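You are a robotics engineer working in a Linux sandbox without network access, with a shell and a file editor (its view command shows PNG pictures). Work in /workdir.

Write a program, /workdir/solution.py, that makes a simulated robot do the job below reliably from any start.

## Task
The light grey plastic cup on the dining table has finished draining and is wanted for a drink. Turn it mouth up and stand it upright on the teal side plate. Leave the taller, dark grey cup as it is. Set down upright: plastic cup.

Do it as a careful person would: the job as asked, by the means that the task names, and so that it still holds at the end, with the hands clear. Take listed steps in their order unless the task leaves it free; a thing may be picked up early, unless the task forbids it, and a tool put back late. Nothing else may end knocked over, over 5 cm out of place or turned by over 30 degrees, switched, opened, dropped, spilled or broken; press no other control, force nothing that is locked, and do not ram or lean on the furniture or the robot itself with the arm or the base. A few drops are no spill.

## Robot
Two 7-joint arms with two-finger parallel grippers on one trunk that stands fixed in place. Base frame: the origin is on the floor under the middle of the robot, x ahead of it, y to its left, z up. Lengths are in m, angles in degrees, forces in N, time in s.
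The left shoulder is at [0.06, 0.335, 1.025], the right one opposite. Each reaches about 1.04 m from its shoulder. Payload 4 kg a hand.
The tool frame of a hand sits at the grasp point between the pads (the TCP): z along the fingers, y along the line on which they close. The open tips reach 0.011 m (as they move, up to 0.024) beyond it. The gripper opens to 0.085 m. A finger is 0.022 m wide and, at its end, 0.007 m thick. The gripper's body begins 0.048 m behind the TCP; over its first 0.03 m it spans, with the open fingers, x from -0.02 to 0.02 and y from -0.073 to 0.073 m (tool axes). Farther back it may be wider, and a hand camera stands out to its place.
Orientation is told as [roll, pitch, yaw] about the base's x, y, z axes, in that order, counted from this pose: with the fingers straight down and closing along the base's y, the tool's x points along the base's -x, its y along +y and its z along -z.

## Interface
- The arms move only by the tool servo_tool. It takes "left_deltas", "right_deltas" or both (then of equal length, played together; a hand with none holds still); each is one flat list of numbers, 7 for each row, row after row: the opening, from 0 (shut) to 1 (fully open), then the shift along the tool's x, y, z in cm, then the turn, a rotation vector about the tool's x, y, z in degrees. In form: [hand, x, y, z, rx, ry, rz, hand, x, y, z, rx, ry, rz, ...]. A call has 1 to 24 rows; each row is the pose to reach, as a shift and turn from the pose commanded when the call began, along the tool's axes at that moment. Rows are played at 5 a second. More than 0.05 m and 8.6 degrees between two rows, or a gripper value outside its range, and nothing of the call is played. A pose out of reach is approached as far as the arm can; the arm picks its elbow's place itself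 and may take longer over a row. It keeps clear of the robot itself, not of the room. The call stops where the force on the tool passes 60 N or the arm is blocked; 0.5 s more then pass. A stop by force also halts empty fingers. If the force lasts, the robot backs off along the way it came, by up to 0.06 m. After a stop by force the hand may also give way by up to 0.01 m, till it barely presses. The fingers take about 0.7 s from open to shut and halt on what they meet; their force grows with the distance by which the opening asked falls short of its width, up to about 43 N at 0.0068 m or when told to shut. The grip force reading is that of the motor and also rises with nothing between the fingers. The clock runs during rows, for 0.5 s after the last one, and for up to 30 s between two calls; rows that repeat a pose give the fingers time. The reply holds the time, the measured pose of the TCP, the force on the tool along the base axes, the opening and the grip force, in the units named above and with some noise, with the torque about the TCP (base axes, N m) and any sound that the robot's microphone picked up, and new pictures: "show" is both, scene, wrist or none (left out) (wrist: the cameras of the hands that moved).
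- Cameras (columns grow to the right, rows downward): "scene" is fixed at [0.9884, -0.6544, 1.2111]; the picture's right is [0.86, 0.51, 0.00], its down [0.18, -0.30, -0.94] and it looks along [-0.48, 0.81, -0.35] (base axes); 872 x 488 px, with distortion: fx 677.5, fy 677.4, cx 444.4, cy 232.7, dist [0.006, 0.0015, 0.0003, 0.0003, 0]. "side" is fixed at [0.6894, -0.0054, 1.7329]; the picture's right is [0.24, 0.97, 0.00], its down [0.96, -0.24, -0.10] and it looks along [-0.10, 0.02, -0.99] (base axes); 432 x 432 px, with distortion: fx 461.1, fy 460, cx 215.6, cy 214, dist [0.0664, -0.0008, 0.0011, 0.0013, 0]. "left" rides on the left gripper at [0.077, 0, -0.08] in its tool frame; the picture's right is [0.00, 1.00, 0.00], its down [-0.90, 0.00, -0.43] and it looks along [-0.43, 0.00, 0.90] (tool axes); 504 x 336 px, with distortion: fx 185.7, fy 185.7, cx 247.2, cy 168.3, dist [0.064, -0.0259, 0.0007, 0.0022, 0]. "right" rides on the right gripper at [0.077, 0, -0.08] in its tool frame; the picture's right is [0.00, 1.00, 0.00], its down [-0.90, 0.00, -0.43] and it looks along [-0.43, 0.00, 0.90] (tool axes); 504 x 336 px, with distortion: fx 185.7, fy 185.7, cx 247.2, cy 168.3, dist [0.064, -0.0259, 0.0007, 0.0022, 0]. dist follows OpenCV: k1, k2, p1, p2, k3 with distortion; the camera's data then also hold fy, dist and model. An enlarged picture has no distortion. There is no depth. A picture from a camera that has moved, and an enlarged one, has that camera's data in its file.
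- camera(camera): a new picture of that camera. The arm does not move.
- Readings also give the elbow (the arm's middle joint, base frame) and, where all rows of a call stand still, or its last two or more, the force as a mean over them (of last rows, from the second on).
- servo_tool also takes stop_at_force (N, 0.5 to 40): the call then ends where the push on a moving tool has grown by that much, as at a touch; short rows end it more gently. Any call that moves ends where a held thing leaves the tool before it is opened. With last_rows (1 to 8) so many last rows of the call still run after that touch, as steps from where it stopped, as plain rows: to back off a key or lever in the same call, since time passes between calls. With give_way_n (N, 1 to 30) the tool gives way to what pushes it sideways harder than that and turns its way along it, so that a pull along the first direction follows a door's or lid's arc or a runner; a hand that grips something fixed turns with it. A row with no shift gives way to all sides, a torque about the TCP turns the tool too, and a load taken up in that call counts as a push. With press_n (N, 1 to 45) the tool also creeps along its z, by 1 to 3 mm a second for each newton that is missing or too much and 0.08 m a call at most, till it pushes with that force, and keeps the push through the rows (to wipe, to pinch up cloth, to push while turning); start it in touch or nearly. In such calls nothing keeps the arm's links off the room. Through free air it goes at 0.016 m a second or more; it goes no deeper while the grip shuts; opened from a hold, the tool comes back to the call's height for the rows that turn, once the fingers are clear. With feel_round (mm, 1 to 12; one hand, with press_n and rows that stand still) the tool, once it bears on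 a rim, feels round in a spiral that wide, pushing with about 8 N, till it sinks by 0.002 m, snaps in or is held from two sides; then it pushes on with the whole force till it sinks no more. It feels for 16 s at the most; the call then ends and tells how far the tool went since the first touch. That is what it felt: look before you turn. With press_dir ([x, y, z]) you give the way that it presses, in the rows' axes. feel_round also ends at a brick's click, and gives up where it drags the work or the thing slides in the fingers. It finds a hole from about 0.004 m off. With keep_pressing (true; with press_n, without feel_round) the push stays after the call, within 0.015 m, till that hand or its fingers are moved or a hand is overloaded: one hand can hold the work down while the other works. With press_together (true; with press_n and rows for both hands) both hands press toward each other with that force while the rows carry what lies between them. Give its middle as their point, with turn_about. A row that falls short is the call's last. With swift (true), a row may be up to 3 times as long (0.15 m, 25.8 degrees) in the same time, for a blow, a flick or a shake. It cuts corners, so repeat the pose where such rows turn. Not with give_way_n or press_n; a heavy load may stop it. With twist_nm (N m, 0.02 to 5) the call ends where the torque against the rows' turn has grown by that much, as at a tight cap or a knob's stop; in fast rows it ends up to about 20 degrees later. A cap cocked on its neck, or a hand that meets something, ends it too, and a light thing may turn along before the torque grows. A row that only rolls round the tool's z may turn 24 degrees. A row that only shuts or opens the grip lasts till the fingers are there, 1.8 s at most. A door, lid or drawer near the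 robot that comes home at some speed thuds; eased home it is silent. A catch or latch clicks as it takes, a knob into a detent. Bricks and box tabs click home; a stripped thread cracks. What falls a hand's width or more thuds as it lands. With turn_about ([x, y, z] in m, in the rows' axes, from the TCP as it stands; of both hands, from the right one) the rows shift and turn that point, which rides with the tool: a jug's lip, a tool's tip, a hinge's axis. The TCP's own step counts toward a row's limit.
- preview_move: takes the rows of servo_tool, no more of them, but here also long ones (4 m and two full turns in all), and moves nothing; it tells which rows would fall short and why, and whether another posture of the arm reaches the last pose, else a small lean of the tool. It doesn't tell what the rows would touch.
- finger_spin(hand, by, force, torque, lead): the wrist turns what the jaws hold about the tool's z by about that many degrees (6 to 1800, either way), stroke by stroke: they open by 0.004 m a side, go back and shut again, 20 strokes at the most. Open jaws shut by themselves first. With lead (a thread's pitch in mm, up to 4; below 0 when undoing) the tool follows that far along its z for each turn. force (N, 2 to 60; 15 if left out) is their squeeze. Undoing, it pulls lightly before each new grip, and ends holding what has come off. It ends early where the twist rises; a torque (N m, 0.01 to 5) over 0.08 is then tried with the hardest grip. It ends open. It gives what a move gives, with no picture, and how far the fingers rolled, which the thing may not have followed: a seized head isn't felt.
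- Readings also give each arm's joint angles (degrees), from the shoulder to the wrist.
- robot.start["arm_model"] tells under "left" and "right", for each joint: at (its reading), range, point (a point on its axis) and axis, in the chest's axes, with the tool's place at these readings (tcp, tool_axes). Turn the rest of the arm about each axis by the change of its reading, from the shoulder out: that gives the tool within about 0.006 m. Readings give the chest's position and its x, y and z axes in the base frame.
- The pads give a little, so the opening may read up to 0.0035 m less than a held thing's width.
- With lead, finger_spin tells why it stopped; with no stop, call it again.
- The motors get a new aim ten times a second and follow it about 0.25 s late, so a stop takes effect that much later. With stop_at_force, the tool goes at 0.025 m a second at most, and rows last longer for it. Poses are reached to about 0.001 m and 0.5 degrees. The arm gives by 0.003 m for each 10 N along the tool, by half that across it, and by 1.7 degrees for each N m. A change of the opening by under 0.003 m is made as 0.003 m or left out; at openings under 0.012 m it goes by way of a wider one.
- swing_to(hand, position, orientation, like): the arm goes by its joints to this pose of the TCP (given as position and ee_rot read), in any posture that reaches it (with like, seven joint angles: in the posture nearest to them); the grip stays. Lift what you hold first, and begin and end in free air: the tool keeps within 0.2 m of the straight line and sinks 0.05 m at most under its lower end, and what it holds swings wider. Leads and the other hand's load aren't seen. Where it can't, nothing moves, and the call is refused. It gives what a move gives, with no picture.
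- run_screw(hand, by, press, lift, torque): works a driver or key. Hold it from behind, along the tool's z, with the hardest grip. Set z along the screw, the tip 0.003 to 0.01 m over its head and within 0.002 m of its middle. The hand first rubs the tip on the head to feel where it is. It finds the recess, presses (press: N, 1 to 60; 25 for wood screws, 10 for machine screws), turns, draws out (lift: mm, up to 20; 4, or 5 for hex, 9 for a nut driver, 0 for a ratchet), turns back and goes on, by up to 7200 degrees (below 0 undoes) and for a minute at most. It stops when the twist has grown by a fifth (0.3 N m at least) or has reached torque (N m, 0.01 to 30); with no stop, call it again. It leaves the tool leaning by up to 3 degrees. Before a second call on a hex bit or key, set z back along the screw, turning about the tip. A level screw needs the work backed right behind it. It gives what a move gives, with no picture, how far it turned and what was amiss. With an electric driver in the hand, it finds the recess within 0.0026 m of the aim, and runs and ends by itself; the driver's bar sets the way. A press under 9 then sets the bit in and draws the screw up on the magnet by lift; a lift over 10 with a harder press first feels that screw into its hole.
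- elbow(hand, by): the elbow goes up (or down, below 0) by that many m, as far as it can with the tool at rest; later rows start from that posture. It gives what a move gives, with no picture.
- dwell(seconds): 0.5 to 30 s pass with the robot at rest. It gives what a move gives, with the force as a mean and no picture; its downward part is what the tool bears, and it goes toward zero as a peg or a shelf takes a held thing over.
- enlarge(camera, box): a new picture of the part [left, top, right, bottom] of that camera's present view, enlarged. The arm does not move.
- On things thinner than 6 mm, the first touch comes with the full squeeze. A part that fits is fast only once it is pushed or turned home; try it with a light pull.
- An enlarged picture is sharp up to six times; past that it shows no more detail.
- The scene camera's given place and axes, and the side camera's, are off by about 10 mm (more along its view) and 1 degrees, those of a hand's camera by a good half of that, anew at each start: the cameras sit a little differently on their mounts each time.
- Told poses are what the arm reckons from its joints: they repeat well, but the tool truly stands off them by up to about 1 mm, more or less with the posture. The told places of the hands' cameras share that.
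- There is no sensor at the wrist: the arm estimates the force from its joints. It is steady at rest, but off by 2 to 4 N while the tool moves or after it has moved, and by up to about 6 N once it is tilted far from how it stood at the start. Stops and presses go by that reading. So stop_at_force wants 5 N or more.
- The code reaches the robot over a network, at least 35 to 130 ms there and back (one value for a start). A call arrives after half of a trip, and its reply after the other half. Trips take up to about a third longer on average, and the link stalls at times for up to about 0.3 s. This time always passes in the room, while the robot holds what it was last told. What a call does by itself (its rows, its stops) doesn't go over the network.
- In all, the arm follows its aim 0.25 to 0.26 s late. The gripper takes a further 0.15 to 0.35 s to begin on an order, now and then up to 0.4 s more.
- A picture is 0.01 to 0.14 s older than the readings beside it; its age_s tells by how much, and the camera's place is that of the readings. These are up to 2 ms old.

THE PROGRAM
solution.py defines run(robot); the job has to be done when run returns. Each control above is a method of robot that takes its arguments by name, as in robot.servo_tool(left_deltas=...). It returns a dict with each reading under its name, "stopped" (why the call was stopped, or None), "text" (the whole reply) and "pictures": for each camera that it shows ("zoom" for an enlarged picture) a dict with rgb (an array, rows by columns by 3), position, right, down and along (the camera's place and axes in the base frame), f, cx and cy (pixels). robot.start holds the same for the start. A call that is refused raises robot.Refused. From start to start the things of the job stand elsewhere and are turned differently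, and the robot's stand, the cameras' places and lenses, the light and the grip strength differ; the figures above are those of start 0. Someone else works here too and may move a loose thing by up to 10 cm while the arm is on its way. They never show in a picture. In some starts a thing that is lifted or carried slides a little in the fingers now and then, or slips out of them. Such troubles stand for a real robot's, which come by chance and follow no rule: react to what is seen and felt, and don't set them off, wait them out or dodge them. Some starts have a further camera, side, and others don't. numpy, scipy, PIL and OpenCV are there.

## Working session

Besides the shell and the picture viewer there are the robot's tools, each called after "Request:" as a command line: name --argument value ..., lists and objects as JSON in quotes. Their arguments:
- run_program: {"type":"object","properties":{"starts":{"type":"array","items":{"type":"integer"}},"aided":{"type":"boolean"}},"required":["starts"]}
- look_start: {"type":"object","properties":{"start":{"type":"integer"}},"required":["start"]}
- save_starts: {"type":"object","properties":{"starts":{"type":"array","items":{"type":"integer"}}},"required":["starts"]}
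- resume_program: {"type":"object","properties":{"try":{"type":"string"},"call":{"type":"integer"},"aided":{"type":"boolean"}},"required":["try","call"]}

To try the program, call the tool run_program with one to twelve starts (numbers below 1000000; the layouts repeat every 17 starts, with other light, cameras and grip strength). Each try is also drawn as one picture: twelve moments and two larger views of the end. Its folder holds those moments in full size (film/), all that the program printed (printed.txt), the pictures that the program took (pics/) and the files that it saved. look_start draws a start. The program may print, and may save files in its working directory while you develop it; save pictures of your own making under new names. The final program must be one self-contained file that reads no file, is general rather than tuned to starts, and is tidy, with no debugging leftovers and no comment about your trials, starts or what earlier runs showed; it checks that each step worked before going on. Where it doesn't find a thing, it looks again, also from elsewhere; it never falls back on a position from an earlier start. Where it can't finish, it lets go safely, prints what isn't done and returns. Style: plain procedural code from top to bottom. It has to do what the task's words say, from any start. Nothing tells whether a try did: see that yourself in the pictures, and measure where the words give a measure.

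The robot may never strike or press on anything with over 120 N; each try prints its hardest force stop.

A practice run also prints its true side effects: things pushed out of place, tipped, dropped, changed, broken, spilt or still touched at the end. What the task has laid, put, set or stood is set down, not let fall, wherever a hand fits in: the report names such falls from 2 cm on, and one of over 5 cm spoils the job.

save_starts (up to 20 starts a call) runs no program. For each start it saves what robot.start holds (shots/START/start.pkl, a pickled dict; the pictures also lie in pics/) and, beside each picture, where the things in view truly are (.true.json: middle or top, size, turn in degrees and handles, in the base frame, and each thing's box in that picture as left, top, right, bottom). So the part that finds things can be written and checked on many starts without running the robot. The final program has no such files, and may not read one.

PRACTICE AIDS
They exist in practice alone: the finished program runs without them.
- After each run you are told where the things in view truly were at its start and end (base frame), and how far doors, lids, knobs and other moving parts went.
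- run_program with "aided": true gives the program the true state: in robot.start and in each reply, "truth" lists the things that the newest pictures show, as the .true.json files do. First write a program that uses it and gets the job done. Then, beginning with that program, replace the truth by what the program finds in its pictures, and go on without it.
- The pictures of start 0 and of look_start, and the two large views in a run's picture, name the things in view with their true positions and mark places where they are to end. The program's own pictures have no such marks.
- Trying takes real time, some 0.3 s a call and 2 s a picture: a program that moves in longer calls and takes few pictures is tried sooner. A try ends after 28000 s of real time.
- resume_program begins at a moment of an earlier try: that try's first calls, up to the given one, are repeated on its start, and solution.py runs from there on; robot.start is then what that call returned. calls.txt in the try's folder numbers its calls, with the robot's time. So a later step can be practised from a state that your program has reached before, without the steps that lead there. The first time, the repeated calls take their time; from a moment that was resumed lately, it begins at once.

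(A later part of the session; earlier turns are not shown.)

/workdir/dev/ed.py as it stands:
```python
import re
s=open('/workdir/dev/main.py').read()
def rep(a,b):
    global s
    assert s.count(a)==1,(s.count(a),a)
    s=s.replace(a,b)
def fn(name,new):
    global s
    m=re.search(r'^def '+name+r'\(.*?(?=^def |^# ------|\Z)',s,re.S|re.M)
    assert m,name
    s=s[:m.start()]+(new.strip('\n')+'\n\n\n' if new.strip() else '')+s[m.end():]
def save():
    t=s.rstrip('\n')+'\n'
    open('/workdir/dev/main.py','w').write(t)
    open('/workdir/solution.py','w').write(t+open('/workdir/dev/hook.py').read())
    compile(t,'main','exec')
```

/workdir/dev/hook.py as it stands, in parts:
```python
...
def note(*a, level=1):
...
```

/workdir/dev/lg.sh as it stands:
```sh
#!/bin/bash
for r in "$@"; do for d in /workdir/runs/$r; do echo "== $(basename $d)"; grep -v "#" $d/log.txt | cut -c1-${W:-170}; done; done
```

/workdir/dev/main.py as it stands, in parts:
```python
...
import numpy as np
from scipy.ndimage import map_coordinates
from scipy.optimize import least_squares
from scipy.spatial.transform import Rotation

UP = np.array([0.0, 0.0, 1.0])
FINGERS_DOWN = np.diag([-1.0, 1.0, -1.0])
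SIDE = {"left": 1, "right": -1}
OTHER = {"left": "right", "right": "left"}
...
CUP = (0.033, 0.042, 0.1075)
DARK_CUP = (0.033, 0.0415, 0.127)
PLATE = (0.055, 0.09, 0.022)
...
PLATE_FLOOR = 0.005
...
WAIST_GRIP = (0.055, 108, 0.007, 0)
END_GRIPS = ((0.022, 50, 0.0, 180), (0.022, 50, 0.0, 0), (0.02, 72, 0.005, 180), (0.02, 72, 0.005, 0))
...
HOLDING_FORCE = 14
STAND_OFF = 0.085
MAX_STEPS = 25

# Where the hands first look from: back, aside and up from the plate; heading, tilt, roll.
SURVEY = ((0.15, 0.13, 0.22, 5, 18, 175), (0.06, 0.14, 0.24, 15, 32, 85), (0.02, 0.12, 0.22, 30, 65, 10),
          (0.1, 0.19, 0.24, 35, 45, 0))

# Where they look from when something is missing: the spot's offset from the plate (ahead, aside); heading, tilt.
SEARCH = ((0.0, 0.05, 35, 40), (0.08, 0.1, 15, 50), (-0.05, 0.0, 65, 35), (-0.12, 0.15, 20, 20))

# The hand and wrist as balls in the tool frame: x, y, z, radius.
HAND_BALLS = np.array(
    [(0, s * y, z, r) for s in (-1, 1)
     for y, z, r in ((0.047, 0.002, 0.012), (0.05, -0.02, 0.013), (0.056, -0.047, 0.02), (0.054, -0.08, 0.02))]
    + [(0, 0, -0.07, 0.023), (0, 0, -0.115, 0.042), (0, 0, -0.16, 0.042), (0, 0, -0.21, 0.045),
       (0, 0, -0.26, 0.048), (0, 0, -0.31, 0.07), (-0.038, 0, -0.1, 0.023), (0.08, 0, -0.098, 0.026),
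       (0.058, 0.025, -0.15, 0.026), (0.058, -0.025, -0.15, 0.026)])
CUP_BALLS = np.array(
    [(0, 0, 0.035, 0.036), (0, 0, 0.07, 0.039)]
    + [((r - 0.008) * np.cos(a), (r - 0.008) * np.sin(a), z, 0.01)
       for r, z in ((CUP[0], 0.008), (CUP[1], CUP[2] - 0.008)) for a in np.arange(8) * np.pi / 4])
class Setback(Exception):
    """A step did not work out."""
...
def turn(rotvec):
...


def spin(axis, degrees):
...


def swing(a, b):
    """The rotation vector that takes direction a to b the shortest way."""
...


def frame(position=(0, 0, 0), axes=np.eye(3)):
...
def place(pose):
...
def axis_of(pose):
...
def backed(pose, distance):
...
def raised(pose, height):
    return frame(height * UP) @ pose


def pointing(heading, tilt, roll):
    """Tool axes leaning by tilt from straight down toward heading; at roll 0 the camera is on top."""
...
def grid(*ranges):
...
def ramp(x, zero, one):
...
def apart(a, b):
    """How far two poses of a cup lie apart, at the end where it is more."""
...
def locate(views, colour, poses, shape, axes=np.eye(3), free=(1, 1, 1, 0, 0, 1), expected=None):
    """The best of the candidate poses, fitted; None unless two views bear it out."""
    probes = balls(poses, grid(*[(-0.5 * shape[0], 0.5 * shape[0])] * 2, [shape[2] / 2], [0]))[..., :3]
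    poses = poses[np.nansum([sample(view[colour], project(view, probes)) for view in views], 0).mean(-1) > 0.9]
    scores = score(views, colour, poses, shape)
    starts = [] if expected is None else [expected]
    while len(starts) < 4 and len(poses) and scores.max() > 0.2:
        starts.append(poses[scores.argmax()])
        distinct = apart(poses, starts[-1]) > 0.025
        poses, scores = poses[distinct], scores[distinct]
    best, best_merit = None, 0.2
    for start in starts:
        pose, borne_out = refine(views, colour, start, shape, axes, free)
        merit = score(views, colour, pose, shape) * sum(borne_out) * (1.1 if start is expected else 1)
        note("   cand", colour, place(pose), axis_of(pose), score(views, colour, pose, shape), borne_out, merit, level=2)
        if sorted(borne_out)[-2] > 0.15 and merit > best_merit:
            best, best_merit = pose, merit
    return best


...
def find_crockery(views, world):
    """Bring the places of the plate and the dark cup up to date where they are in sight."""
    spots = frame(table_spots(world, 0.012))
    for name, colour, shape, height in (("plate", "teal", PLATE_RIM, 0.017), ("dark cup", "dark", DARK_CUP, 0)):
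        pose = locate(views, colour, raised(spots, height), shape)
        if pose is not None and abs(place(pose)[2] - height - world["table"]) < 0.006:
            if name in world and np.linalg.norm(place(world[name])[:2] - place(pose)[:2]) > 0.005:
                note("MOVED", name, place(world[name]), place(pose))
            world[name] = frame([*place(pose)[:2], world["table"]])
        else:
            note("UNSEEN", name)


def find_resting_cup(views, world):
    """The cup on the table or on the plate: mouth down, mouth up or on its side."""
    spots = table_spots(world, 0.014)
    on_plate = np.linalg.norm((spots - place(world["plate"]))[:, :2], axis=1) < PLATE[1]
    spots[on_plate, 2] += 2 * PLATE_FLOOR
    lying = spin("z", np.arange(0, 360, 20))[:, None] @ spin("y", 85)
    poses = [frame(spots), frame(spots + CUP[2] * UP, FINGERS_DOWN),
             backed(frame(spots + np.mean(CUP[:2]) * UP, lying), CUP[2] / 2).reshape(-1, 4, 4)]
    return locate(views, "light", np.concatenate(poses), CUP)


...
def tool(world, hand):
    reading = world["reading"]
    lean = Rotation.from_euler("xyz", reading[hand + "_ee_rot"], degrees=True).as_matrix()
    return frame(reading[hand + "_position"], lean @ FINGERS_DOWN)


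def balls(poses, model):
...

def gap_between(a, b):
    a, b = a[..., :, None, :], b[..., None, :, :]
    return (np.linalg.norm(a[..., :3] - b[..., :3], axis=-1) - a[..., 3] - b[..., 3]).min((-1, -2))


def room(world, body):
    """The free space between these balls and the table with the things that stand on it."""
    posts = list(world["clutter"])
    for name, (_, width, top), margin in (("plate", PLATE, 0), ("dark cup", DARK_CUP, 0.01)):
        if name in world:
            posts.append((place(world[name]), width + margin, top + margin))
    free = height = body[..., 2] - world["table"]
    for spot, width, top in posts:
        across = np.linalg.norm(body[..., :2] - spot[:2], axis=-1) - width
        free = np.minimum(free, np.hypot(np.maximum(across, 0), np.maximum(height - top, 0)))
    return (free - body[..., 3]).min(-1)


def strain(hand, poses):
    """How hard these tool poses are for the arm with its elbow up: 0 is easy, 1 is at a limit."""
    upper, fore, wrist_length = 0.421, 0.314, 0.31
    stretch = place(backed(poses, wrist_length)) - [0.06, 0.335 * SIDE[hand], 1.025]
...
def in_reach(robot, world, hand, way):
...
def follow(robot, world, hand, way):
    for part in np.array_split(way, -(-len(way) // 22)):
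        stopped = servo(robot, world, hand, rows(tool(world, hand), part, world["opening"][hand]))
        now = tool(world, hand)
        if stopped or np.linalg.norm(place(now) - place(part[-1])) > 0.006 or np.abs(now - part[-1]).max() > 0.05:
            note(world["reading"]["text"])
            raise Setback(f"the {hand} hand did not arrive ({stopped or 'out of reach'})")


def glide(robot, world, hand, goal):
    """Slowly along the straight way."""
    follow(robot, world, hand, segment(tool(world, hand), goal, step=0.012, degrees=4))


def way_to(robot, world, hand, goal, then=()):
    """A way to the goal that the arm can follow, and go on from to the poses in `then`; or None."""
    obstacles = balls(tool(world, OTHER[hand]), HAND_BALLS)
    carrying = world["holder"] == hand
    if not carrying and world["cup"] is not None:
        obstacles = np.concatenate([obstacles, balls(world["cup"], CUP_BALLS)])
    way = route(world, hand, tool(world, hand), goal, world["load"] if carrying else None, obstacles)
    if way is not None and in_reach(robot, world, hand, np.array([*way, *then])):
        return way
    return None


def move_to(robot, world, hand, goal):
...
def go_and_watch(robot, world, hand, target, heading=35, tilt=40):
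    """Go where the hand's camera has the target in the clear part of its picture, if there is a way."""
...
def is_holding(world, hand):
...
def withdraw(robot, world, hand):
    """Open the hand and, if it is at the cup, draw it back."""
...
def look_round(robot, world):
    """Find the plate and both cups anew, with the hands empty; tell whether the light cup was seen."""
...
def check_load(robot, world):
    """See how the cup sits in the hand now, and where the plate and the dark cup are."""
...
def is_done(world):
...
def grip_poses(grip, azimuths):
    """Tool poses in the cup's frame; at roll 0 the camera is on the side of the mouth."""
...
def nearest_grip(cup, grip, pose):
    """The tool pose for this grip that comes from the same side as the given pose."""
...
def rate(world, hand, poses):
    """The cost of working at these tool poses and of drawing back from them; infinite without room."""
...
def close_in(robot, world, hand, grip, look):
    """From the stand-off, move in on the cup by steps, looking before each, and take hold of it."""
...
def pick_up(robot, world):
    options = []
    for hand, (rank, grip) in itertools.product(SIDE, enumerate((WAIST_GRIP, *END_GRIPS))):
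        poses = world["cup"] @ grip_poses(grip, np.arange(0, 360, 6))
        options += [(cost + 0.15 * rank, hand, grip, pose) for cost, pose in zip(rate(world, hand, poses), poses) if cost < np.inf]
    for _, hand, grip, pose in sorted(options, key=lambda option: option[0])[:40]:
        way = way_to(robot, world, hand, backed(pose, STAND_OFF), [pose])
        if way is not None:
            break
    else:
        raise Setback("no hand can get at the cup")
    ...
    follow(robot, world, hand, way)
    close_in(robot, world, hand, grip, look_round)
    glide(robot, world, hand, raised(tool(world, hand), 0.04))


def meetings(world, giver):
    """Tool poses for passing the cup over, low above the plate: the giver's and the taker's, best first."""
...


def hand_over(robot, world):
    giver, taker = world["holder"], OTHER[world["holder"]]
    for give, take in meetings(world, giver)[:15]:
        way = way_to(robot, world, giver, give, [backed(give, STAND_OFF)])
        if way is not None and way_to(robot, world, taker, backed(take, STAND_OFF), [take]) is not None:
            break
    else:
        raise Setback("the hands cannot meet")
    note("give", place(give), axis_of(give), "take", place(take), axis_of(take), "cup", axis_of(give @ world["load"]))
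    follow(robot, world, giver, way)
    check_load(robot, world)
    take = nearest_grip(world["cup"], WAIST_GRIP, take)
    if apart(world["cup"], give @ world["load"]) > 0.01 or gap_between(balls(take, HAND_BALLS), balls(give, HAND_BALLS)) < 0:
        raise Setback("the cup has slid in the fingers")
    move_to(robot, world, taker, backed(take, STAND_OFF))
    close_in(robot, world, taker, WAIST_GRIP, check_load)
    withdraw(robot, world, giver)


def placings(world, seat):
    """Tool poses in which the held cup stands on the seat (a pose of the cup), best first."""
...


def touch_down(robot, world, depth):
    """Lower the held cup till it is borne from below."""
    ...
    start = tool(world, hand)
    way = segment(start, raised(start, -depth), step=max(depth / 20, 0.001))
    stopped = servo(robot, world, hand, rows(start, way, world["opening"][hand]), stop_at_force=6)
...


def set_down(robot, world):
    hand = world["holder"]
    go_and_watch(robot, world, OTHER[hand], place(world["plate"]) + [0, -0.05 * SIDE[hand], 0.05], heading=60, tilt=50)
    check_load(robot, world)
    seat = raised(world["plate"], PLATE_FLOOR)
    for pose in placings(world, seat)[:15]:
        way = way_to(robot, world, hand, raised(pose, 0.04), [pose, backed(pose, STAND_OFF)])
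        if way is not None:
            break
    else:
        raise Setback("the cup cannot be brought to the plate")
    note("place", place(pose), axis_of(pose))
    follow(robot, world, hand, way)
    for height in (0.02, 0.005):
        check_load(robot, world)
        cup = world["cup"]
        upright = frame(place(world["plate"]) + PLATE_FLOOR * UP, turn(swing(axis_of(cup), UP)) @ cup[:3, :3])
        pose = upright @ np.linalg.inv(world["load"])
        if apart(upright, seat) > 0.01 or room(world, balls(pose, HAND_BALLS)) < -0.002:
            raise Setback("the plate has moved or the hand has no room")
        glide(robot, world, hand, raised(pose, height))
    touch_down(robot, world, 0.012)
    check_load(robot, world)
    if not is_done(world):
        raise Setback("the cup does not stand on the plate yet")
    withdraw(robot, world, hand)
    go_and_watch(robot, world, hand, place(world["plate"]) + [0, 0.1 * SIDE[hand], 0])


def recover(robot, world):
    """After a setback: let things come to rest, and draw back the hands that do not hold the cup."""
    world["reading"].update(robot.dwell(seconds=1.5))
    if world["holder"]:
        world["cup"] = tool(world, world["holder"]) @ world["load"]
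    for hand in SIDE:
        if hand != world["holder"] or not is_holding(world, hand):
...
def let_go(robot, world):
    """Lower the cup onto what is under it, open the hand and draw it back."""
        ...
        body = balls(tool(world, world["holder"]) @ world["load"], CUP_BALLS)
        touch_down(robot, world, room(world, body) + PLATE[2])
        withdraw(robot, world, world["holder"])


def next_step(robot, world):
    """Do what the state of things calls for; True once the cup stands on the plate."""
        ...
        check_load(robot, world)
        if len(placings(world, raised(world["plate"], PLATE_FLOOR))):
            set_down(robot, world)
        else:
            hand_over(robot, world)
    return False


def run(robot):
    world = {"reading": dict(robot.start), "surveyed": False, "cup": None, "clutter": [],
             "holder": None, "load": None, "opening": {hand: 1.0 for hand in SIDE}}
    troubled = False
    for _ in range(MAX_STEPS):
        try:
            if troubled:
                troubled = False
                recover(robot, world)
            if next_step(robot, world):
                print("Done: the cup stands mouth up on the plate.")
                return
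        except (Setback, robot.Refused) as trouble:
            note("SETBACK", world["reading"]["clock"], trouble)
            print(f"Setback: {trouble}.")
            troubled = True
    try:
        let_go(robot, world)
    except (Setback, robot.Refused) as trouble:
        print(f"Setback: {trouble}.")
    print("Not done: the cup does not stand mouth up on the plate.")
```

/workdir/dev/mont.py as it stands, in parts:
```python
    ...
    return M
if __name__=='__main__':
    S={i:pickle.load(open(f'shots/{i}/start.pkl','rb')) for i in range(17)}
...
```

```bash
cd /workdir/dev; cp main.py main_v012.py; cat > e2.py <<'E'
from ed import *
import ed
rep('from scipy.ndimage import map_coordinates\n','from scipy.ndimage import map_coordinates, maximum_filter1d\n')
rep('from scipy.spatial.transform import Rotation\n','from scipy.spatial.distance import cdist\nfrom scipy.spatial.transform import Rotation\n')
rep('if sorted(borne_out)[-2] > 0.15 and merit > best_merit:','if sorted(borne_out)[-2] > 0.33 and merit > best_merit:')
rep('''    return locate(views, "light", np.concatenate(poses), CUP)
''','''    return locate(views, "light", np.concatenate(poses), CUP, expected=world["cup"])
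''')
rep('''STAND_OFF = 0.085
MAX_STEPS = 25
''','''STAND_OFF = 0.085

# The room kept on the way. The cup travels low, so that it has not far to fall.
HAND_CLEARANCE = 0.025
CUP_CLEARANCE = 0.012

# Metres and degrees for each row.
BRISK = (0.025, 6.5)
SLOW = (0.012, 4.0)

MAX_STEPS = 30
MAX_SETBACKS_IN_A_ROW = 6
''')
rep('''    return frame(height * UP) @ pose''','''    return frame(np.multiply.outer(height, UP)) @ pose''')
fn('gap_between','''
def gap_between(body, other):
    """The free space between each set of balls in body and one other set."""
    distance = cdist(body[..., :3].reshape(-1, 3), other[:, :3]) - other[:, 3]
    return (distance.min(-1).reshape(body.shape[:-1]) - body[..., 3]).min(-1)
''')
fn('room','''
def room(world, body):
    """The free space between each set of balls in body and the table with the things that stand on it."""
    posts = list(world["clutter"])
    if "dark cup" in world:
        posts.append((place(world["dark cup"]), DARK_CUP[1] + 0.01, DARK_CUP[2] + 0.01))
    if "plate" in world:
        spot = place(world["plate"])
        dish = ramp(np.linalg.norm(body[..., :2] - spot[:2], axis=-1) + body[..., 3] / 2, PLATE[0] - 0.005, PLATE[0] + 0.015)
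        posts.append((spot, PLATE[1], PLATE_FLOOR + (PLATE[2] - PLATE_FLOOR) * dish))
    free = height = body[..., 2] - world["table"]
    for spot, width, top in posts:
        across = np.hypot(body[..., 0] - spot[0], body[..., 1] - spot[1]) - width
        free = np.minimum(free, np.hypot(np.maximum(across, 0), np.maximum(height - top, 0)))
    return (free - body[..., 3]).min(-1)
''')
fn('segment','''
def segment(start, goal, pace, laps=0):
    """Poses along the straight way; laps adds whole turns about the tool's z."""
    lean = swing(axis_of(start), axis_of(goal))
    rest = (turn(lean) @ start[:3, :3]).T @ goal[:3, :3]
    roll = np.degrees(np.arctan2(rest[1, 0], rest[0, 0])) + 360 * laps
    shift = place(goal) - place(start)
    count = int(max(np.linalg.norm(shift) / pace[0], np.hypot(np.degrees(np.linalg.norm(lean)), roll) / pace[1])) + 1
    s = np.arange(1, count + 1) / count
    return frame(place(start) + s[:, None] * shift, turn(s[:, None] * lean) @ start[:3, :3] @ spin("z", s * roll))
''')
fn('route','''
def lowest_clear(world, way, model, clearance, obstacles):
    """The poses of the way, each lifted no more than it takes for the model to pass; None if it cannot."""
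    lifts = np.arange(0, 0.25, 0.004)
    body = balls(raised(way[:, None], lifts), model)
    free = np.minimum(room(world, body[..., None, :]), gap_between(body[..., None, :], obstacles))
    # Near its ends the way may be as tight as these are.
    needed = np.min([free[end, 0] + 0.3 * np.linalg.norm(body - body[end, 0], axis=-1) for end in (0, -1)], 0)
    clear = np.all(free >= np.minimum(needed, clearance) - 0.002, -1)
    clear[[0, -1]] = np.logical_and.accumulate(clear[[0, -1]], 1)
    for sweep in (clear, clear[::-1]):
        for k in range(1, len(way)):
            sweep[k] &= maximum_filter1d(sweep[k - 1], 5)
    return raised(way, lifts[clear.argmax(1)]) if clear.any() else None


def route(world, hand, goal):
    """A clear way to the goal, or None. Reach allowing, a held cup is first brought there and then turned."""
    start = tool(world, hand)
    model, clearance, pace, stops = HAND_BALLS, np.full(len(HAND_BALLS), HAND_CLEARANCE), BRISK, [start]
    obstacles = balls(tool(world, OTHER[hand]), HAND_BALLS)
    if world["holder"] == hand:
        model = np.concatenate([model, balls(world["load"], CUP_BALLS)])
        clearance, pace = np.append(clearance, np.full(len(CUP_BALLS), CUP_CLEARANCE)), SLOW
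        shift = place((goal - start) @ backed(world["load"], -CUP[2] / 2))
        stops.insert(0, frame(shift * [1, 1, 0]) @ start)
    elif world["cup"] is not None:
        obstacles = np.concatenate([obstacles, balls(world["cup"], CUP_BALLS)])
    ways = [np.concatenate([[start], segment(start, stop, pace), segment(stop, goal, pace, laps)])
            for stop in stops for laps in (0, -1, 1)]
    way = min(ways, key=lambda way: strain(hand, way).max() > 0.97)
    way = lowest_clear(world, way, model, clearance, obstacles)
    if way is None:
        return None
    return np.concatenate([segment(start, way[0], pace), way[1:-1], segment(way[-2], goal, pace)])
''')
rep('segment(tool(world, hand), goal, step=0.012, degrees=4))','segment(tool(world, hand), goal, SLOW))')
fn('way_to','''
def way_to(robot, world, hand, goal, then=()):
    """A way to the goal that the arm can follow, and go on from to the poses in `then`; or None."""
    way = route(world, hand, goal)
    return way if way is not None and in_reach(robot, world, hand, np.array([*way, *then])) else None
''')
rep('segment(start, raised(start, -depth), step=max(depth / 20, 0.001))','raised(start, -np.linspace(0, depth, 13)[1:])')
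rep('''    glide(robot, world, hand, raised(tool(world, hand), 0.04))
''','''    glide(robot, world, hand, raised(tool(world, hand), CUP_CLEARANCE))
''')
fn('meetings','''
def meetings(world, grip):
    """Poses of giver and taker for passing the cup over, low above the plate; best first."""
    giver, taker, load = world["holder"], OTHER[world["holder"]], world["load"]
    heading, tilt, roll, ahead, height = grid(np.arange(0, 91, 15), np.arange(30, 91, 10), np.arange(-135, 136, 15),
                                              (-0.04, -0.02, 0, 0.03), (0.065, 0.075, 0.085, 0.1, 0.12, 0.15, 0.2)).T
    middles = place(world["plate"]) + np.column_stack([ahead, 0 * ahead, height])
    gives = frame(middles, pointing(-SIDE[giver] * heading, tilt, roll)) @ frame(-place(backed(load, -CUP[2] / 2)))
    cost = 20 * height + 8 * np.abs(ahead) + strain(giver, gives) ** 2
    fit = (strain(giver, gives) < 0.85) & (room(world, balls(gives @ load, CUP_BALLS)) > CUP_CLEARANCE - 0.002)
    fit[fit] = room(world, balls(gives[fit], HAND_BALLS)) > 0.01
    takes = load @ grip_poses(grip, np.arange(0, 360, 12))
    takes = takes[gap_between(balls(np.stack([takes, backed(takes, 0.04)]), HAND_BALLS), HAND_BALLS).min(0) > 0.004]
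    cost, gives, takes = np.repeat(cost[fit], len(takes)), np.repeat(gives[fit], len(takes), 0), (gives[fit, None] @ takes).reshape(-1, 4, 4)
    effort = strain(taker, np.stack([takes, backed(takes, STAND_OFF)])).max(0)
    crossed = ramp(SIDE[giver] * place(backed(gives, 0.3) - backed(takes, 0.3))[:, 1], 0.4, 0.15)
    fit = (effort < 0.9) & (crossed < 1)
    cost, gives, takes = (cost + effort ** 2 + crossed)[fit], gives[fit], takes[fit]
    free = room(world, balls(np.stack([gives, backed(gives, STAND_OFF), takes, backed(takes, STAND_OFF)]), HAND_BALLS)).min(0)
    return [(gives[k], takes[k], grip) for k in np.argsort(cost + 0.5 * ramp(free, 0.03, 0.01)) if free[k] > 0.01][:15]
''')
fn('hand_over','''
def hand_over(robot, world):
    """Pass the cup to the other hand, which takes it by the waist if that is free."""
    giver, taker = world["holder"], OTHER[world["holder"]]
    for give, take, grip in meetings(world, WAIST_GRIP) or meetings(world, END_GRIPS[0]):
        way = way_to(robot, world, giver, give, [backed(give, STAND_OFF)])
        if way is not None and way_to(robot, world, taker, backed(take, STAND_OFF), [take]) is not None:
            break
    else:
        raise Setback("the hands cannot meet")
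    note("give", place(give), axis_of(give), "take", place(take), axis_of(take), "cup", axis_of(give @ world["load"]))
    planned = give @ world["load"]
    follow(robot, world, giver, way)
    check_load(robot, world)
    if apart(world["cup"], planned) > 0.01:
        raise Setback("the cup has slid in the fingers")
    move_to(robot, world, taker, backed(nearest_grip(world["cup"], grip, take), STAND_OFF))
    close_in(robot, world, taker, grip, check_load)
    withdraw(robot, world, giver)
''')
fn('set_down','''
def set_down(robot, world):
    """Stand the cup mouth up on the plate; False if the hand cannot do that with the grip it has."""
    hand = world["holder"]
    if not len(placings(world)):
        return False
    go_and_watch(robot, world, OTHER[hand], place(world["plate"]) + [0, -0.05 * SIDE[hand], 0.05], heading=60, tilt=50)
    check_load(robot, world)
    for pose in placings(world)[:15]:
        way = way_to(robot, world, hand, raised(pose, CUP_CLEARANCE + 0.004), [pose, backed(pose, STAND_OFF)])
        if way is not None:
            break
    else:
        return False
    note("place", place(pose), axis_of(pose))
    plate = world["plate"]
    follow(robot, world, hand, way)
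    for height in (CUP_CLEARANCE, 0.005):
        check_load(robot, world)
        cup = world["cup"]
        upright = frame(place(world["plate"]) + PLATE_FLOOR * UP, turn(swing(axis_of(cup), UP)) @ cup[:3, :3])
        pose = upright @ np.linalg.inv(world["load"])
        if apart(world["plate"], plate) > 0.01:
            raise Setback("the plate has moved")
        if room(world, balls(pose, HAND_BALLS)) < -0.002:
            raise Setback("the hand has no room at the plate")
        glide(robot, world, hand, raised(pose, height))
    touch_down(robot, world, 0.012)
    check_load(robot, world)
    if not is_done(world):
        raise Setback("the cup does not stand on the plate yet")
    withdraw(robot, world, hand)
    go_and_watch(robot, world, hand, place(world["plate"]) + [0, 0.1 * SIDE[hand], 0])
    return True
''')
fn('placings','''
def placings(world):
    """Tool poses in which the held cup stands mouth up on the plate; best first."""
    poses = world["plate"] @ frame(PLATE_FLOOR * UP, spin("z", np.arange(0, 360, 8))) @ np.linalg.inv(world["load"])
    cost = rate(world, world["holder"], poses)
    return poses[np.argsort(cost)[:np.isfinite(cost).sum()]]
''')
rep('''        if len(placings(world, raised(world["plate"], PLATE_FLOOR))):
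            set_down(robot, world)
        else:
            hand_over(robot, world)
''','''        if not set_down(robot, world):
            hand_over(robot, world)
''')
rep('''        touch_down(robot, world, room(world, body) + PLATE[2])
''','''        touch_down(robot, world, (body[:, 2] - body[:, 3]).min() - world["table"] + 0.005)
''')
fn('search','''
def change_view(robot, world, stance):
    """Send the empty hands to look at the table from elsewhere."""
    ahead, aside, heading, tilt = stance
    for hand, side in SIDE.items():
        if hand != world["holder"]:
            go_and_watch(robot, world, hand, place(world["plate"]) + [ahead, side * aside, 0], heading, tilt)


def search(robot, world):
    """Look round from one place after another till both cups are found."""
    for stance in (None, *SEARCH):
        if stance:
            change_view(robot, world, stance)
        if look_round(robot, world) and "dark cup" in world:
            return
    raise Setback("the cups are not both in sight")
''')
fn('recover','''
def recover(robot, world, setbacks):
    """Let things come to rest and draw back the hands that hold nothing; if setbacks repeat, move these away."""
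    world["reading"].update(robot.dwell(seconds=1.5))
    if world["holder"]:
        world["cup"] = tool(world, world["holder"]) @ world["load"]
    for hand in SIDE:
        if hand != world["holder"] or not is_holding(world, hand):
            withdraw(robot, world, hand)
    if setbacks > 1 and world["surveyed"]:
        change_view(robot, world, SEARCH[(setbacks - 2) % len(SEARCH)])
''')
fn('run','''
def run(robot):
    world = {"reading": dict(robot.start), "surveyed": False, "cup": None, "clutter": [],
             "holder": None, "load": None, "opening": {hand: 1.0 for hand in SIDE}}
    setbacks = 0
    for _ in range(MAX_STEPS):
        try:
            if setbacks:
                recover(robot, world, setbacks)
            if next_step(robot, world):
                print("Done: the cup stands mouth up on the plate.")
                return
            setbacks = 0
        except (Setback, robot.Refused) as trouble:
            note("SETBACK", world["reading"]["clock"], trouble)
            print(f"Setback: {trouble}.")
            setbacks += 1
            if setbacks > MAX_SETBACKS_IN_A_ROW:
                break
    try:
        let_go(robot, world)
    except (Setback, robot.Refused) as trouble:
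        print(f"Setback: {trouble}.")
    print("Not done: the cup does not stand mouth up on the plate.")
''')
rep('''            note(world["reading"]["text"])\n''','')
save()
E
python e2.py; cat > t4.py <<'E'
from util import *
import time
def W(px,py):
    w={"reading":{}, "clutter":[(np.array([px+.02,py+.179,.81]),.04,.065)],"table":.76,"plate":frame([px,py,.76]),"dark cup":frame([px-.157,py-.1,.76]),"cup":frame([px,py-.198,.76+CUP[2]],FINGERS_DOWN),"holder":None,"load":None}
    return w
def put(w,h,p):
    w['reading'][h+'_position']=place(p); w['reading'][h+'_ee_rot']=Rotation.from_matrix(p[:3,:3]@FINGERS_DOWN).as_euler('xyz',degrees=True)
def low(w,way):
    b=balls(way@w['load'],CUP_BALLS); return (1000*room(w,b)).round().astype(int), (1000*(place(backed(way@w['load'],-CUP[2]/2))[:,2]-.76)).round().astype(int)
if __name__=='__main__':
  for px,py in ((.785,.049),(.714,.12),(.75,.014),(.785,.12),(.75,.085)):
    w=W(px,py)
    put(w,'left',frame([px-.1,py+.19,1.015],pointing(-35,45,0)))
    poses=w['cup']@grip_poses(END_GRIPS[0],np.arange(0,360,6)); p=poses[rate(w,'right',poses).argmin()]
    w['holder']='right'; w['load']=np.linalg.inv(p)@w['cup']; put(w,'right',raised(p,.012))
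    t=time.time(); M=meetings(w,WAIST_GRIP); t=time.time()-t
    g,k,_=M[0]
    print(px,py,round(t,2),len(M),'give',place(g)-[px,py,.76],axis_of(g).round(2),'take',axis_of(k).round(2),'cup',axis_of(g@w['load']).round(2),strain('right',g).round(2),strain('left',k).round(2),room(w,balls(np.stack([g,k]),HAND_BALLS)).round(3))
    t=time.time(); way=route(w,'right',g); t=time.time()-t
    print('  ',round(t,2),*low(w,way),sep='\n')
    put(w,'right',g); w['cup']=g@w['load']
    way=route(w,'left',backed(k,STAND_OFF)); print(len(way),strain('left',way).max())
    w['holder']='left'; w['load']=np.linalg.inv(k)@w['cup']; put(w,'left',k); put(w,'right',frame([px-.15,py-.25,1.015],pointing(60,50,0)))
    P=placings(w); way=route(w,'left',raised(P[0],.016)); print(axis_of(P[0]),strain('left',way).max(),*low(w,way),sep='\n')
E
python t4.py
```

```text
0.785 0.049 1.17 15 give [ 0.0132 -0.0257  0.0881] [ 0.38  0.66 -0.64] take [ 0.27 -0.62 -0.74] cup [-0.42  0.81 -0.41] 0.18 0.58 [0.028 0.041]
  
0.04
[10 10 10 10 18 11 12 12 16 16 16 12 12 12 12 11 12 13 11 13 12 10 13 13 12 11 11 11 11 11 12 13 13 10 12 13 11 12 10 12 10]
[66 66 66 66 74 82 90 90 94 94 94 90 90 90 90 82 74 74 73 77 77 77 81 81 81 81 81 82 82 83 83 84 85 81 82 83 80 80 77 78 75]
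27 0.5640089026591917
[ 0.4755 -0.8236 -0.309 ]
0.5750779154062093
[10 10 10 14 14 14 18 23 28 29 29 29 29 30 31 28 25 26 24 26 28 34 35 37 37 39 37 35 33 31 30 28 22 21 20 14 13 13 12 12 12 12 12 13 14 11 12 14]
[75 75 75 79 79 79 83 87 91 91 91 91 91 91 91 87 83 83 79 79 79 83 83 83 83 87 87 87 87 87 87 87 83 83 83 79 79 79 79 79 79 79 79 79 79 75 75 75]
0.714 0.12 1.18 15 give [ 0.0132 -0.0257  0.0881] [ 0.38  0.66 -0.64] take [ 0.36 -0.57 -0.74] cup [-0.42  0.81 -0.41] 0.0 0.5 [0.028 0.048]
  
0.05
[10 10 10 10 18 11 12 12 12 12 12 12 12 12 12 11 12 13 11 14 12 11 14 13 12 11 11 10 10 10 11 11 12 12 13 10 12 13 11 12 10 12 14 12]
[66 66 66 66 74 82 90 90 90 90 90 90 90 90 90 82 74 74 73 77 77 77 81 81 81 81 81 81 82 82 82 83 83 84 85 81 82 83 79 80 77 77 78 75]
27 0.49349491133682777
[ 0.5855 -0.7494 -0.309 ]
0.5046890216469205
[12 12 11 11 11 11 11 15 19 20 21 22 23 25 27 25 23 24 30 31 36 37 37 34 36 34 32 30 28 22 21 20 18 13 13 12 12 12 12 12 12 13 14 11 12 14]
[75 75 75 75 75 75 75 79 83 83 83 83 83 83 83 79 75 75 79 79 83 83 83 83 87 87 87 87 87 83 83 83 83 79 79 79 79 79 79 79 79 79 79 75 75 75]
0.75 0.014 1.0 15 give [ 0.0132 -0.0257  0.0881] [ 0.38  0.66 -0.64] take [ 0.36 -0.57 -0.74] cup [-0.42  0.81 -0.41] 0.0 0.58 [0.028 0.048]
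  
0.05
[10 14 14 14 18 11 12 12 12 16 16 12 12 12 12 11 12 13 11 13 12 11 13 12 12 11 11 11 11 11 11 12 13 13 11 12 13 11 13 10 12 10]
[66 70 70 70 74 82 90 90 90 94 94 90 90 90 90 82 74 74 73 77 77 77 81 81 81 81 81 82 82 83 83 84 84 85 81 82 83 80 81 77 78 75]
27 0.5733898248709901
[ 0.5318 -0.7885 -0.309 ]
0.5822883517036682
[10 10 10 14 10 10 11 15 20 21 26 28 28 25 26 23 24 22 27 29 31 36 37 35 37 35 33 31 30 28 22 21 20 19 14 13 13 12 12 12 12 13 13 10 11 13 14]
[75 75 75 79 75 75 75 79 83 83 87 87 87 83 83 79 79 75 79 79 79 83 83 83 87 87 87 87 87 87 83 83 83 83 79 79 79 79 79 79 79 79 79 75 75 75 75]
0.785 0.12 0.7 15 give [ 0.0132 -0.0257  0.0881] [ 0.38  0.66 -0.64] take [ 0.27 -0.62 -0.74] cup [-0.42  0.81 -0.41] 0.37 0.53 [0.028 0.041]
  
0.04
[10 10 10 10 18 11 12 12 16 16 16 12 12 12 12 11 12 13 11 13 12 10 13 13 12 11 11 11 11 11 12 13 13 10 12 13 11 12 10 12 10]
[66 66 66 66 74 82 90 90 94 94 94 90 90 90 90 82 74 74 73 77 77 77 81 81 81 81 81 82 82 83 83 84 85 81 82 83 80 80 77 78 75]
27 0.5201586912818676
[ 0.4755 -0.8236 -0.309 ]
0.5306414705450967
[10 10 10 14 14 14 18 23 28 29 29 29 29 30 31 28 25 26 24 26 28 34 35 37 37 39 37 35 33 31 30 28 22 21 20 14 13 13 12 12 12 12 12 13 14 11 12 14]
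[75 75 75 79 79 79 83 87 91 91 91 91 91 91 91 87 83 83 79 79 79 83 83 83 83 87 87 87 87 87 87 87 83 83 83 79 79 79 79 79 79 79 79 79 79 75 75 75]
0.75 0.085 1.23 15 give [ 0.0132 -0.0257  0.0881] [ 0.38  0.66 -0.64] take [ 0.27 -0.62 -0.74] cup [-0.42  0.81 -0.41] 0.0 0.55 [0.028 0.041]
  
0.05
[10 14 14 14 18 11 12 12 12 12 12 12 12 12 12 11 12 13 11 13 12 11 13 12 12 11 11 10 10 10 11 11 12 13 14 11 12 14 11 13 11 13 11]
[66 70 70 70 74 82 90 90 90 90 90 90 90 90 90 82 74 74 73 77 77 77 81 81 81 81 81 82 82 82 83 83 84 84 85 82 82 83 80 81 77 78 75]
27 0.5348201071865595
[ 0.5318 -0.7885 -0.309 ]
0.5459734897483256
[11 11 10 14 14 14 18 22 26 27 28 29 30 32 28 29 26 27 25 26 28 34 35 36 36 38 36 34 32 30 28 23 21 20 19 14 13 13 12 12 12 12 13 13 10 11 13 14]
[75 75 75 79 79 79 83 87 91 91 91 91 91 91 87 87 83 83 79 79 79 83 83 83 83 87 87 87 87 87 87 83 83 83 83 79 79 79 79 79 79 79 79 79 75 75 75 75]
```

Request:
run_program --starts '[18,19,27,28]'

```text
start 18: the program ran to its end; ended at 122 s after 108 calls; force stops 0; side effects: none; picture: runs/013_start18/film.png
truly, at the start (base frame, m): 
truly, at the end (base frame, m): plastic cup middle [0.714, 0.12, 0.819], turned -162.0 degrees; side plate middle [0.714, 0.12, 0.771], turned 135.0 degrees; lid middle [0.735, 0.299, 0.816], turned 135.0 degrees; tall plastic cup middle [0.557, 0.02, 0.824], turned 135.0 degrees; modelling clay tub middle [0.735, 0.299, 0.789], turned 135.0 degrees; charging cable middle [0.65, 0.328, 0.74]; bottle cap middle [0.45, 0.077, 0.767], turned 135.0 degrees; door key middle [0.852, -0.015, 0.762], turned 145.0 degrees; screwdriver middle [0.883, 0.016, 0.771], turned -97.0 degrees
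truly, parts that move: keyboard delete key slides from 0 (shut) to 2 (open) mm: -0 at the start, -0 to -0 on the way, -0 at the end; keyboard zero key slides from 0 (shut) to 2 (open) mm: -0 at the start, -0 to -0 on the way, -0 at the end; keyboard p key slides from 0 (shut) to 2 (open) mm: -0 at the start, -0 to -0 on the way, -0 at the end; keyboard enter key slides from 0 (shut) to 2 (open) mm: -0 at the start, -0 to -0 on the way, -0 at the end; keyboard shift key slides from 0 (shut) to 2 (open) mm: -0 at the start, -0 to -0 on the way, -0 at the end
Done: the cup stands mouth up on the plate.

start 19: the program ran to its end; ended at 194 s after 172 calls; force stops 0; side effects: none; picture: runs/013_start19/film.png
truly, at the start (base frame, m): 
truly, at the end (base frame, m): plastic cup middle [0.75, 0.014, 0.819], turned 151.0 degrees; side plate middle [0.75, 0.014, 0.771], turned 135.0 degrees; tall plastic cup middle [0.592, -0.086, 0.824], turned 135.0 degrees; lid middle [0.77, 0.193, 0.816], turned 135.0 degrees; modelling clay tub middle [0.77, 0.193, 0.789], turned 135.0 degrees; bottle cap middle [0.485, -0.029, 0.767], turned 135.0 degrees; charging cable middle [0.685, 0.222, 0.74]; screwdriver middle [0.919, -0.09, 0.771], turned -97.0 degrees; door key middle [0.887, -0.121, 0.762], turned 145.0 degrees
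truly, parts that move: keyboard delete key slides from 0 (shut) to 2 (open) mm: -0 at the start, -0 to -0 on the way, -0 at the end; keyboard zero key slides from 0 (shut) to 2 (open) mm: -0 at the start, -0 to -0 on the way, -0 at the end; keyboard p key slides from 0 (shut) to 2 (open) mm: -0 at the start, -0 to -0 on the way, -0 at the end; keyboard enter key slides from 0 (shut) to 2 (open) mm: -0 at the start, -0 to -0 on the way, -0 at the end; keyboard shift key slides from 0 (shut) to 2 (open) mm: -0 at the start, -0 to -0 on the way, -0 at the end; keyboard nine key slides from 0 (shut) to 2 (open) mm: -0 at the start, -0 to -0 on the way, -0 at the end; keyboard eight key slides from 0 (shut) to 2 (open) mm: -0 at the start, -0 to -0 on the way, -0 at the end; keyboard o key slides from 0 (shut) to 2 (open) mm: -0 at the start, -0 to -0 on the way, -0 at the end
Setback: the right hand did not arrive (stopped in row 7 (right hand): the held thing left the tool; the commanded pose is now the measured one).
Setback: the right hand did not arrive (stopped in row 15 (right hand): the held thing left the tool; the commanded pose is now the measured one).
Setback: the hands cannot meet.
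Setback: the hands cannot meet.
Done: the cup stands mouth up on the plate.

start 27: the program ran to its end; ended at 116 s after 108 calls; force stops 0; side effects: none; picture: runs/013_start27/film.png
truly, at the start (base frame, m): 
truly, at the end (base frame, m): plastic cup middle [0.784, 0.12, 0.819], turned 172.0 degrees; side plate middle [0.785, 0.12, 0.771], turned 135.0 degrees; lid middle [0.805, 0.299, 0.816], turned 135.0 degrees; tall plastic cup middle [0.628, 0.02, 0.824], turned 135.0 degrees; modelling clay tub middle [0.805, 0.299, 0.789], turned 135.0 degrees; charging cable middle [0.72, 0.328, 0.74]; bottle cap middle [0.521, 0.077, 0.767], turned 135.0 degrees; door key middle [0.922, -0.015, 0.762], turned 145.0 degrees; screwdriver middle [0.954, 0.016, 0.771], turned -97.0 degrees
truly, parts that move: keyboard delete key slides from 0 (shut) to 2 (open) mm: -0 at the start, -0 to -0 on the way, -0 at the end; keyboard zero key slides from 0 (shut) to 2 (open) mm: -0 at the start, -0 to -0 on the way, -0 at the end; keyboard nine key slides from 0 (shut) to 2 (open) mm: -0 at the start, -0 to -0 on the way, -0 at the end; keyboard p key slides from 0 (shut) to 2 (open) mm: -0 at the start, -0 to -0 on the way, -0 at the end; keyboard o key slides from 0 (shut) to 2 (open) mm: -0 at the start, -0 to -0 on the way, -0 at the end; keyboard enter key slides from 0 (shut) to 2 (open) mm: -0 at the start, -0 to -0 on the way, -0 at the end; keyboard colon key slides from 0 (shut) to 2 (open) mm: -0 at the start, -0 to -0 on the way, -0 at the end
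Done: the cup stands mouth up on the plate.

start 28: the program ran to its end; ended at 161 s after 146 calls; force stops 0; side effects: none; picture: runs/013_start28/film.png
truly, at the start (base frame, m): 
truly, at the end (base frame, m): plastic cup middle [0.749, 0.083, 0.819], turned 169.0 degrees; side plate middle [0.75, 0.085, 0.771], turned 135.0 degrees; tall plastic cup middle [0.592, -0.015, 0.824], turned 135.0 degrees; lid middle [0.77, 0.264, 0.816], turned 135.0 degrees; modelling clay tub middle [0.77, 0.264, 0.789], turned 135.0 degrees; charging cable middle [0.685, 0.293, 0.74]; bottle cap middle [0.485, 0.042, 0.767], turned 135.0 degrees; door key middle [0.887, -0.05, 0.762], turned 145.0 degrees; screwdriver middle [0.919, -0.019, 0.771], turned -97.0 degrees
truly, parts that move: keyboard delete key slides from 0 (shut) to 2 (open) mm: -0 at the start, -0 to -0 on the way, -0 at the end; keyboard enter key slides from 0 (shut) to 2 (open) mm: -0 at the start, -0 to -0 on the way, -0 at the end; keyboard colon key slides from 0 (shut) to 2 (open) mm: -0 at the start, -0 to -0 on the way, -0 at the end; keyboard shift key slides from 0 (shut) to 2 (open) mm: -0 at the start, -0 to -0 on the way, -0 at the end; keyboard zero key slides from 0 (shut) to 2 (open) mm: -0 at the start, -0 to -0 on the way, -0 at the end; keyboard p key slides from 0 (shut) to 2 (open) mm: -0 at the start, -0 to -0 on the way, -0 at the end; keyboard nine key slides from 0 (shut) to 2 (open) mm: -0 at the start, -0 to -0 on the way, -0 at the end; keyboard eight key slides from 0 (shut) to 2 (open) mm: -0 at the start, -0 to -0 on the way, -0 at the end
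Setback: the right hand did not arrive (stopped in row 7 (right hand): the held thing left the tool; the commanded pose is now the measured one).
Setback: the hands cannot meet.
Setback: the hands cannot meet.
Done: the cup stands mouth up on the plate.
```

```bash
cd /workdir; W=135 dev/lg.sh 013_start19 013_start28 | grep -v -E "spot|calib|MOVED plate|state"
```

```text
== 013_start19
[30] cup 25.7 [0.75,-0.184,0.869] [0.006,-0.001,-1.]
[33] cup 25.7 [0.75,-0.184,0.869] [0.004,-0.002,-1.]
[34] pick right (0.022 50 0 180) [0.75,-0.184,0.847] [0.385,0.663,-0.642]
[38] cup 35.9 [0.75,-0.185,0.868] [0.005,0.01,-1.]
[42] cup 38.9 [0.75,-0.185,0.868] [0.005,0.007,-1.]
[46] cup 42.6 [0.75,-0.184,0.867] [0.005,-0.013,-1.]
[47] grip right 0.073 0.0733 0.1 (0.7 0.6 0.5)
[48] grip right 0.0699 0.0703 0 (0.7 0.7 0.6)
[49] grip right 0.0668 0.0699 18 (0.8 0.5 0.6)
[53] load right 50.7 0.0699 18 [-17.8,1.3,16.4] 51.22 
[55] give [0.763,-0.013,0.851] [0.383,0.663,-0.643] take [0.748,0.019,0.841] [0.268,-0.611,-0.745] cup [-0.435,0.805,-0.402]
[56] STOPPED 55.9 stopped in row 7 (right hand): the held thing left the tool; the commanded pose is now the measured one
[56] SETBACK 55.9 the right hand did not arrive (stopped in row 7 (right hand): the held thing left the tool; the commanded pose is now
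[62] cup 62.2 [0.755,-0.127,0.868] [0.004,0.009,-1.]
[63] pick right (0.022 50 0 180) [0.755,-0.127,0.846] [0.234,0.736,-0.635]
[67] cup 65.7 [0.756,-0.128,0.868] [-0.001,0.017,-1.]
[71] cup 69.1 [0.756,-0.128,0.868] [-0.002,0.016,-1.]
[75] cup 72.4 [0.756,-0.126,0.867] [-0.008,-0.018,-1.]
[76] grip right 0.073 0.0733 0.1 (-0.1 -0.5 -1)
[77] grip right 0.0699 0.071 24.1 (-0.2 -0.6 -0.8)
[81] load right 79.2 0.071 24.2 [-17.6,0.7,17.4] 51.28 
[83] give [0.763,-0.013,0.851] [0.383,0.663,-0.643] take [0.748,0.019,0.841] [0.283,-0.603,-0.745] cup [-0.436,0.805,-0.403]
[84] STOPPED 86.4 stopped in row 15 (right hand): the held thing left the tool; the commanded pose is now the measured one
[84] SETBACK 86.4 the right hand did not arrive (stopped in row 15 (right hand): the held thing left the tool; the commanded pose is no
[90] cup 92.6 [0.748,0.01,0.873] [0.002,0.009,-1.]
[91] pick left (0.022 50 0 180) [0.748,0.011,0.851] [0.304,-0.698,-0.649]
[95] cup 98.2 [0.748,0.011,0.872] [0.002,0.008,-1.]
[99] cup 101.5 [0.748,0.011,0.872] [0.003,0.006,-1.]
[103] cup 105.1 [0.748,0.011,0.872] [0.015,0.002,-1.]
[104] grip left 0.073 0.0733 0 (1.4 -1.5 -0.5)
[105] grip left 0.0699 0.071 1.8 (1 -1.4 0)
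[106] grip left 0.0668 0.071 18.6 (1.2 -1.3 0.1)
[110] load left 113.6 0.0699 16.1 [-17.5,0.5,17.4] 48.74 
[110] SETBACK 113.6 the hands cannot meet
[114] load left 120.8 0.0699 15.8 [-17.3,-0.3,17.1] 48.72 
[114] SETBACK 120.8 the hands cannot meet
[120] load left 130.2 0.0699 15.9 [-17.1,-0.4,16.6] 49.12 
[122] give [0.76,0.041,0.849] [0.321,-0.557,-0.766] take [0.749,0.008,0.841] [0.073,0.667,-0.741] cup [-0.356,-0.852,-0.385]
[127] load left 142.7 0.0699 15.8 [-17.8,0.6,16.] 48.16 
[133] UNSEEN dark cup
[133] load left 150.9 0.0699 15.5 [-17.8,1.1,16.3] 48.72 
[137] UNSEEN dark cup
[137] load left 153.6 0.0699 15.8 [-17.6,1.3,15.9] 48.72 
[141] UNSEEN dark cup
[141] load left 156.5 0.0699 15.4 [-17.1,0.9,16.] 48.56 
[142] grip right 0.073 0.077 18.3 (-0.2 -0.8 1.1)
[147] UNSEEN dark cup
[147] load right 164.4 0.077 17.9 [-8.6,-0.2,11.2] 107.4 
[152] UNSEEN dark cup
[152] load right 170.4 0.077 18.1 [-8.7,-0.6,11.3] 107.6 
[153] place [0.742,0.016,0.823] [0.918,-0.259,-0.302]
[158] UNSEEN dark cup
[158] load right 181.4 0.077 18.3 [-7.9,0.2,12.7] 107.7 
[162] UNSEEN dark cup
[162] load right 183.3 0.077 18.5 [-7.7,-0.5,12.5] 107.7 
[164] STOPPED 188.1 stopped in row 11 (right hand): the force on the tool changed by as much as was asked; the commanded pose now lies 
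[164] touch True [-0.4,0.7,-5.1] (1.9 4.8 2.2)
[167] MOVED dark cup [0.586,-0.091,0.761] [0.592,-0.087,0.759]
[167] load right 188.1 0.077 18.5 [-7.6,0.2,12.5] 107.5 
[169] no lookout right
[172] cup 193.4 [0.75,0.015,0.766] [-0.004,0.002,1.]
== 013_start28
[30] cup 25.6 [0.747,-0.111,0.87] [0.014,-0.004,-1.]
[33] cup 25.6 [0.747,-0.111,0.87] [0.016,-0.004,-1.]
[34] pick right (0.022 50 0 180) [0.747,-0.111,0.848] [0.459,0.618,-0.638]
[38] cup 34.5 [0.747,-0.115,0.868] [0.014,0.015,-1.]
[42] cup 37.5 [0.747,-0.115,0.868] [0.017,0.018,-1.]
[46] UNSEEN dark cup
[46] cup 41.1 [0.748,-0.112,0.866] [0.014,-0.041,-0.999]
[47] grip right 0.073 0.0732 0.1 (0.7 -1.9 0.4)
[48] grip right 0.0699 0.0715 24 (0.7 -1.9 0.3)
[52] UNSEEN dark cup
[52] load right 47.7 0.0715 24.4 [-18.4,-0.5,16.4] 52.53 
[54] give [0.762,0.057,0.85] [0.383,0.663,-0.643] take [0.745,0.089,0.841] [0.377,-0.548,-0.746] cup [-0.458,0.794,-0.4]
[55] STOPPED 52.9 stopped in row 7 (right hand): the held thing left the tool; the commanded pose is now the measured one
[55] SETBACK 52.9 the right hand did not arrive (stopped in row 7 (right hand): the held thing left the tool; the commanded pose is now
[61] cup 59.6 [0.744,-0.057,0.869] [0.01,0.002,-1.]
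[62] pick right (0.022 50 0 180) [0.744,-0.057,0.847] [0.241,0.73,-0.639]
[66] cup 63.3 [0.744,-0.06,0.868] [0.007,0.03,-1.]
[70] cup 67.2 [0.744,-0.06,0.868] [0.007,0.026,-1.]
[74] cup 70.8 [0.744,-0.057,0.866] [0.016,-0.028,-0.999]
[75] grip right 0.073 0.0727 0.1 (1 0.5 0.1)
[76] grip right 0.0699 0.07 0.4 (1 0.5 0.3)
[77] grip right 0.0668 0.07 17.6 (0.8 0.4 0.4)
[81] load right 78.8 0.07 18 [-18.4,-1.,17.9] 51.24 
[81] SETBACK 78.8 the hands cannot meet
[85] load right 85 0.07 18.4 [-18.5,-1.,18.] 51.28 
[85] SETBACK 85 the hands cannot meet
[91] load right 93.4 0.07 18.3 [-18.8,-0.8,17.3] 52.28 
[93] give [0.761,0.056,0.851] [0.383,0.663,-0.643] take [0.745,0.09,0.841] [0.298,-0.602,-0.741] cup [-0.457,0.79,-0.409]
[98] load right 105.9 0.07 17.6 [-19.4,0.1,16.3] 51.3 
[104] load right 114 0.07 17.5 [-18.9,-1.3,15.5] 52.18 
[108] load right 116.7 0.07 17.8 [-18.7,-1.3,15.2] 52.01 
[112] load right 119.7 0.07 18.2 [-18.4,-1.1,15.4] 51.7 
[113] grip left 0.073 0.0775 17.7 (-0.1 1.5 1.3)
[118] load left 127.7 0.0775 18.3 [-9.1,-0.2,11.] 106.6 
[123] load left 132.9 0.0775 18.2 [-9.4,0.2,12.2] 107.5 
[124] place [0.744,0.092,0.824] [0.533,-0.791,-0.301]
[130] load left 146 0.076 19.8 [-5.8,0.5,7.9] 107.5 SLID
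[134] load left 147.9 0.076 19.5 [-5.7,0.1,7.8] 107.4 
[136] STOPPED 152.7 stopped in row 11 (left hand): the force on the tool changed by as much as was asked; the commanded pose now lies o
[136] touch True [0.5,0.2,-4.9] (-0.2 1.2 -0.8)
[139] load left 152.7 0.076 19.5 [-5.7,0.6,8.2] 107.5 
[146] cup 160.6 [0.749,0.081,0.766] [-0.017,0.016,1.]
```

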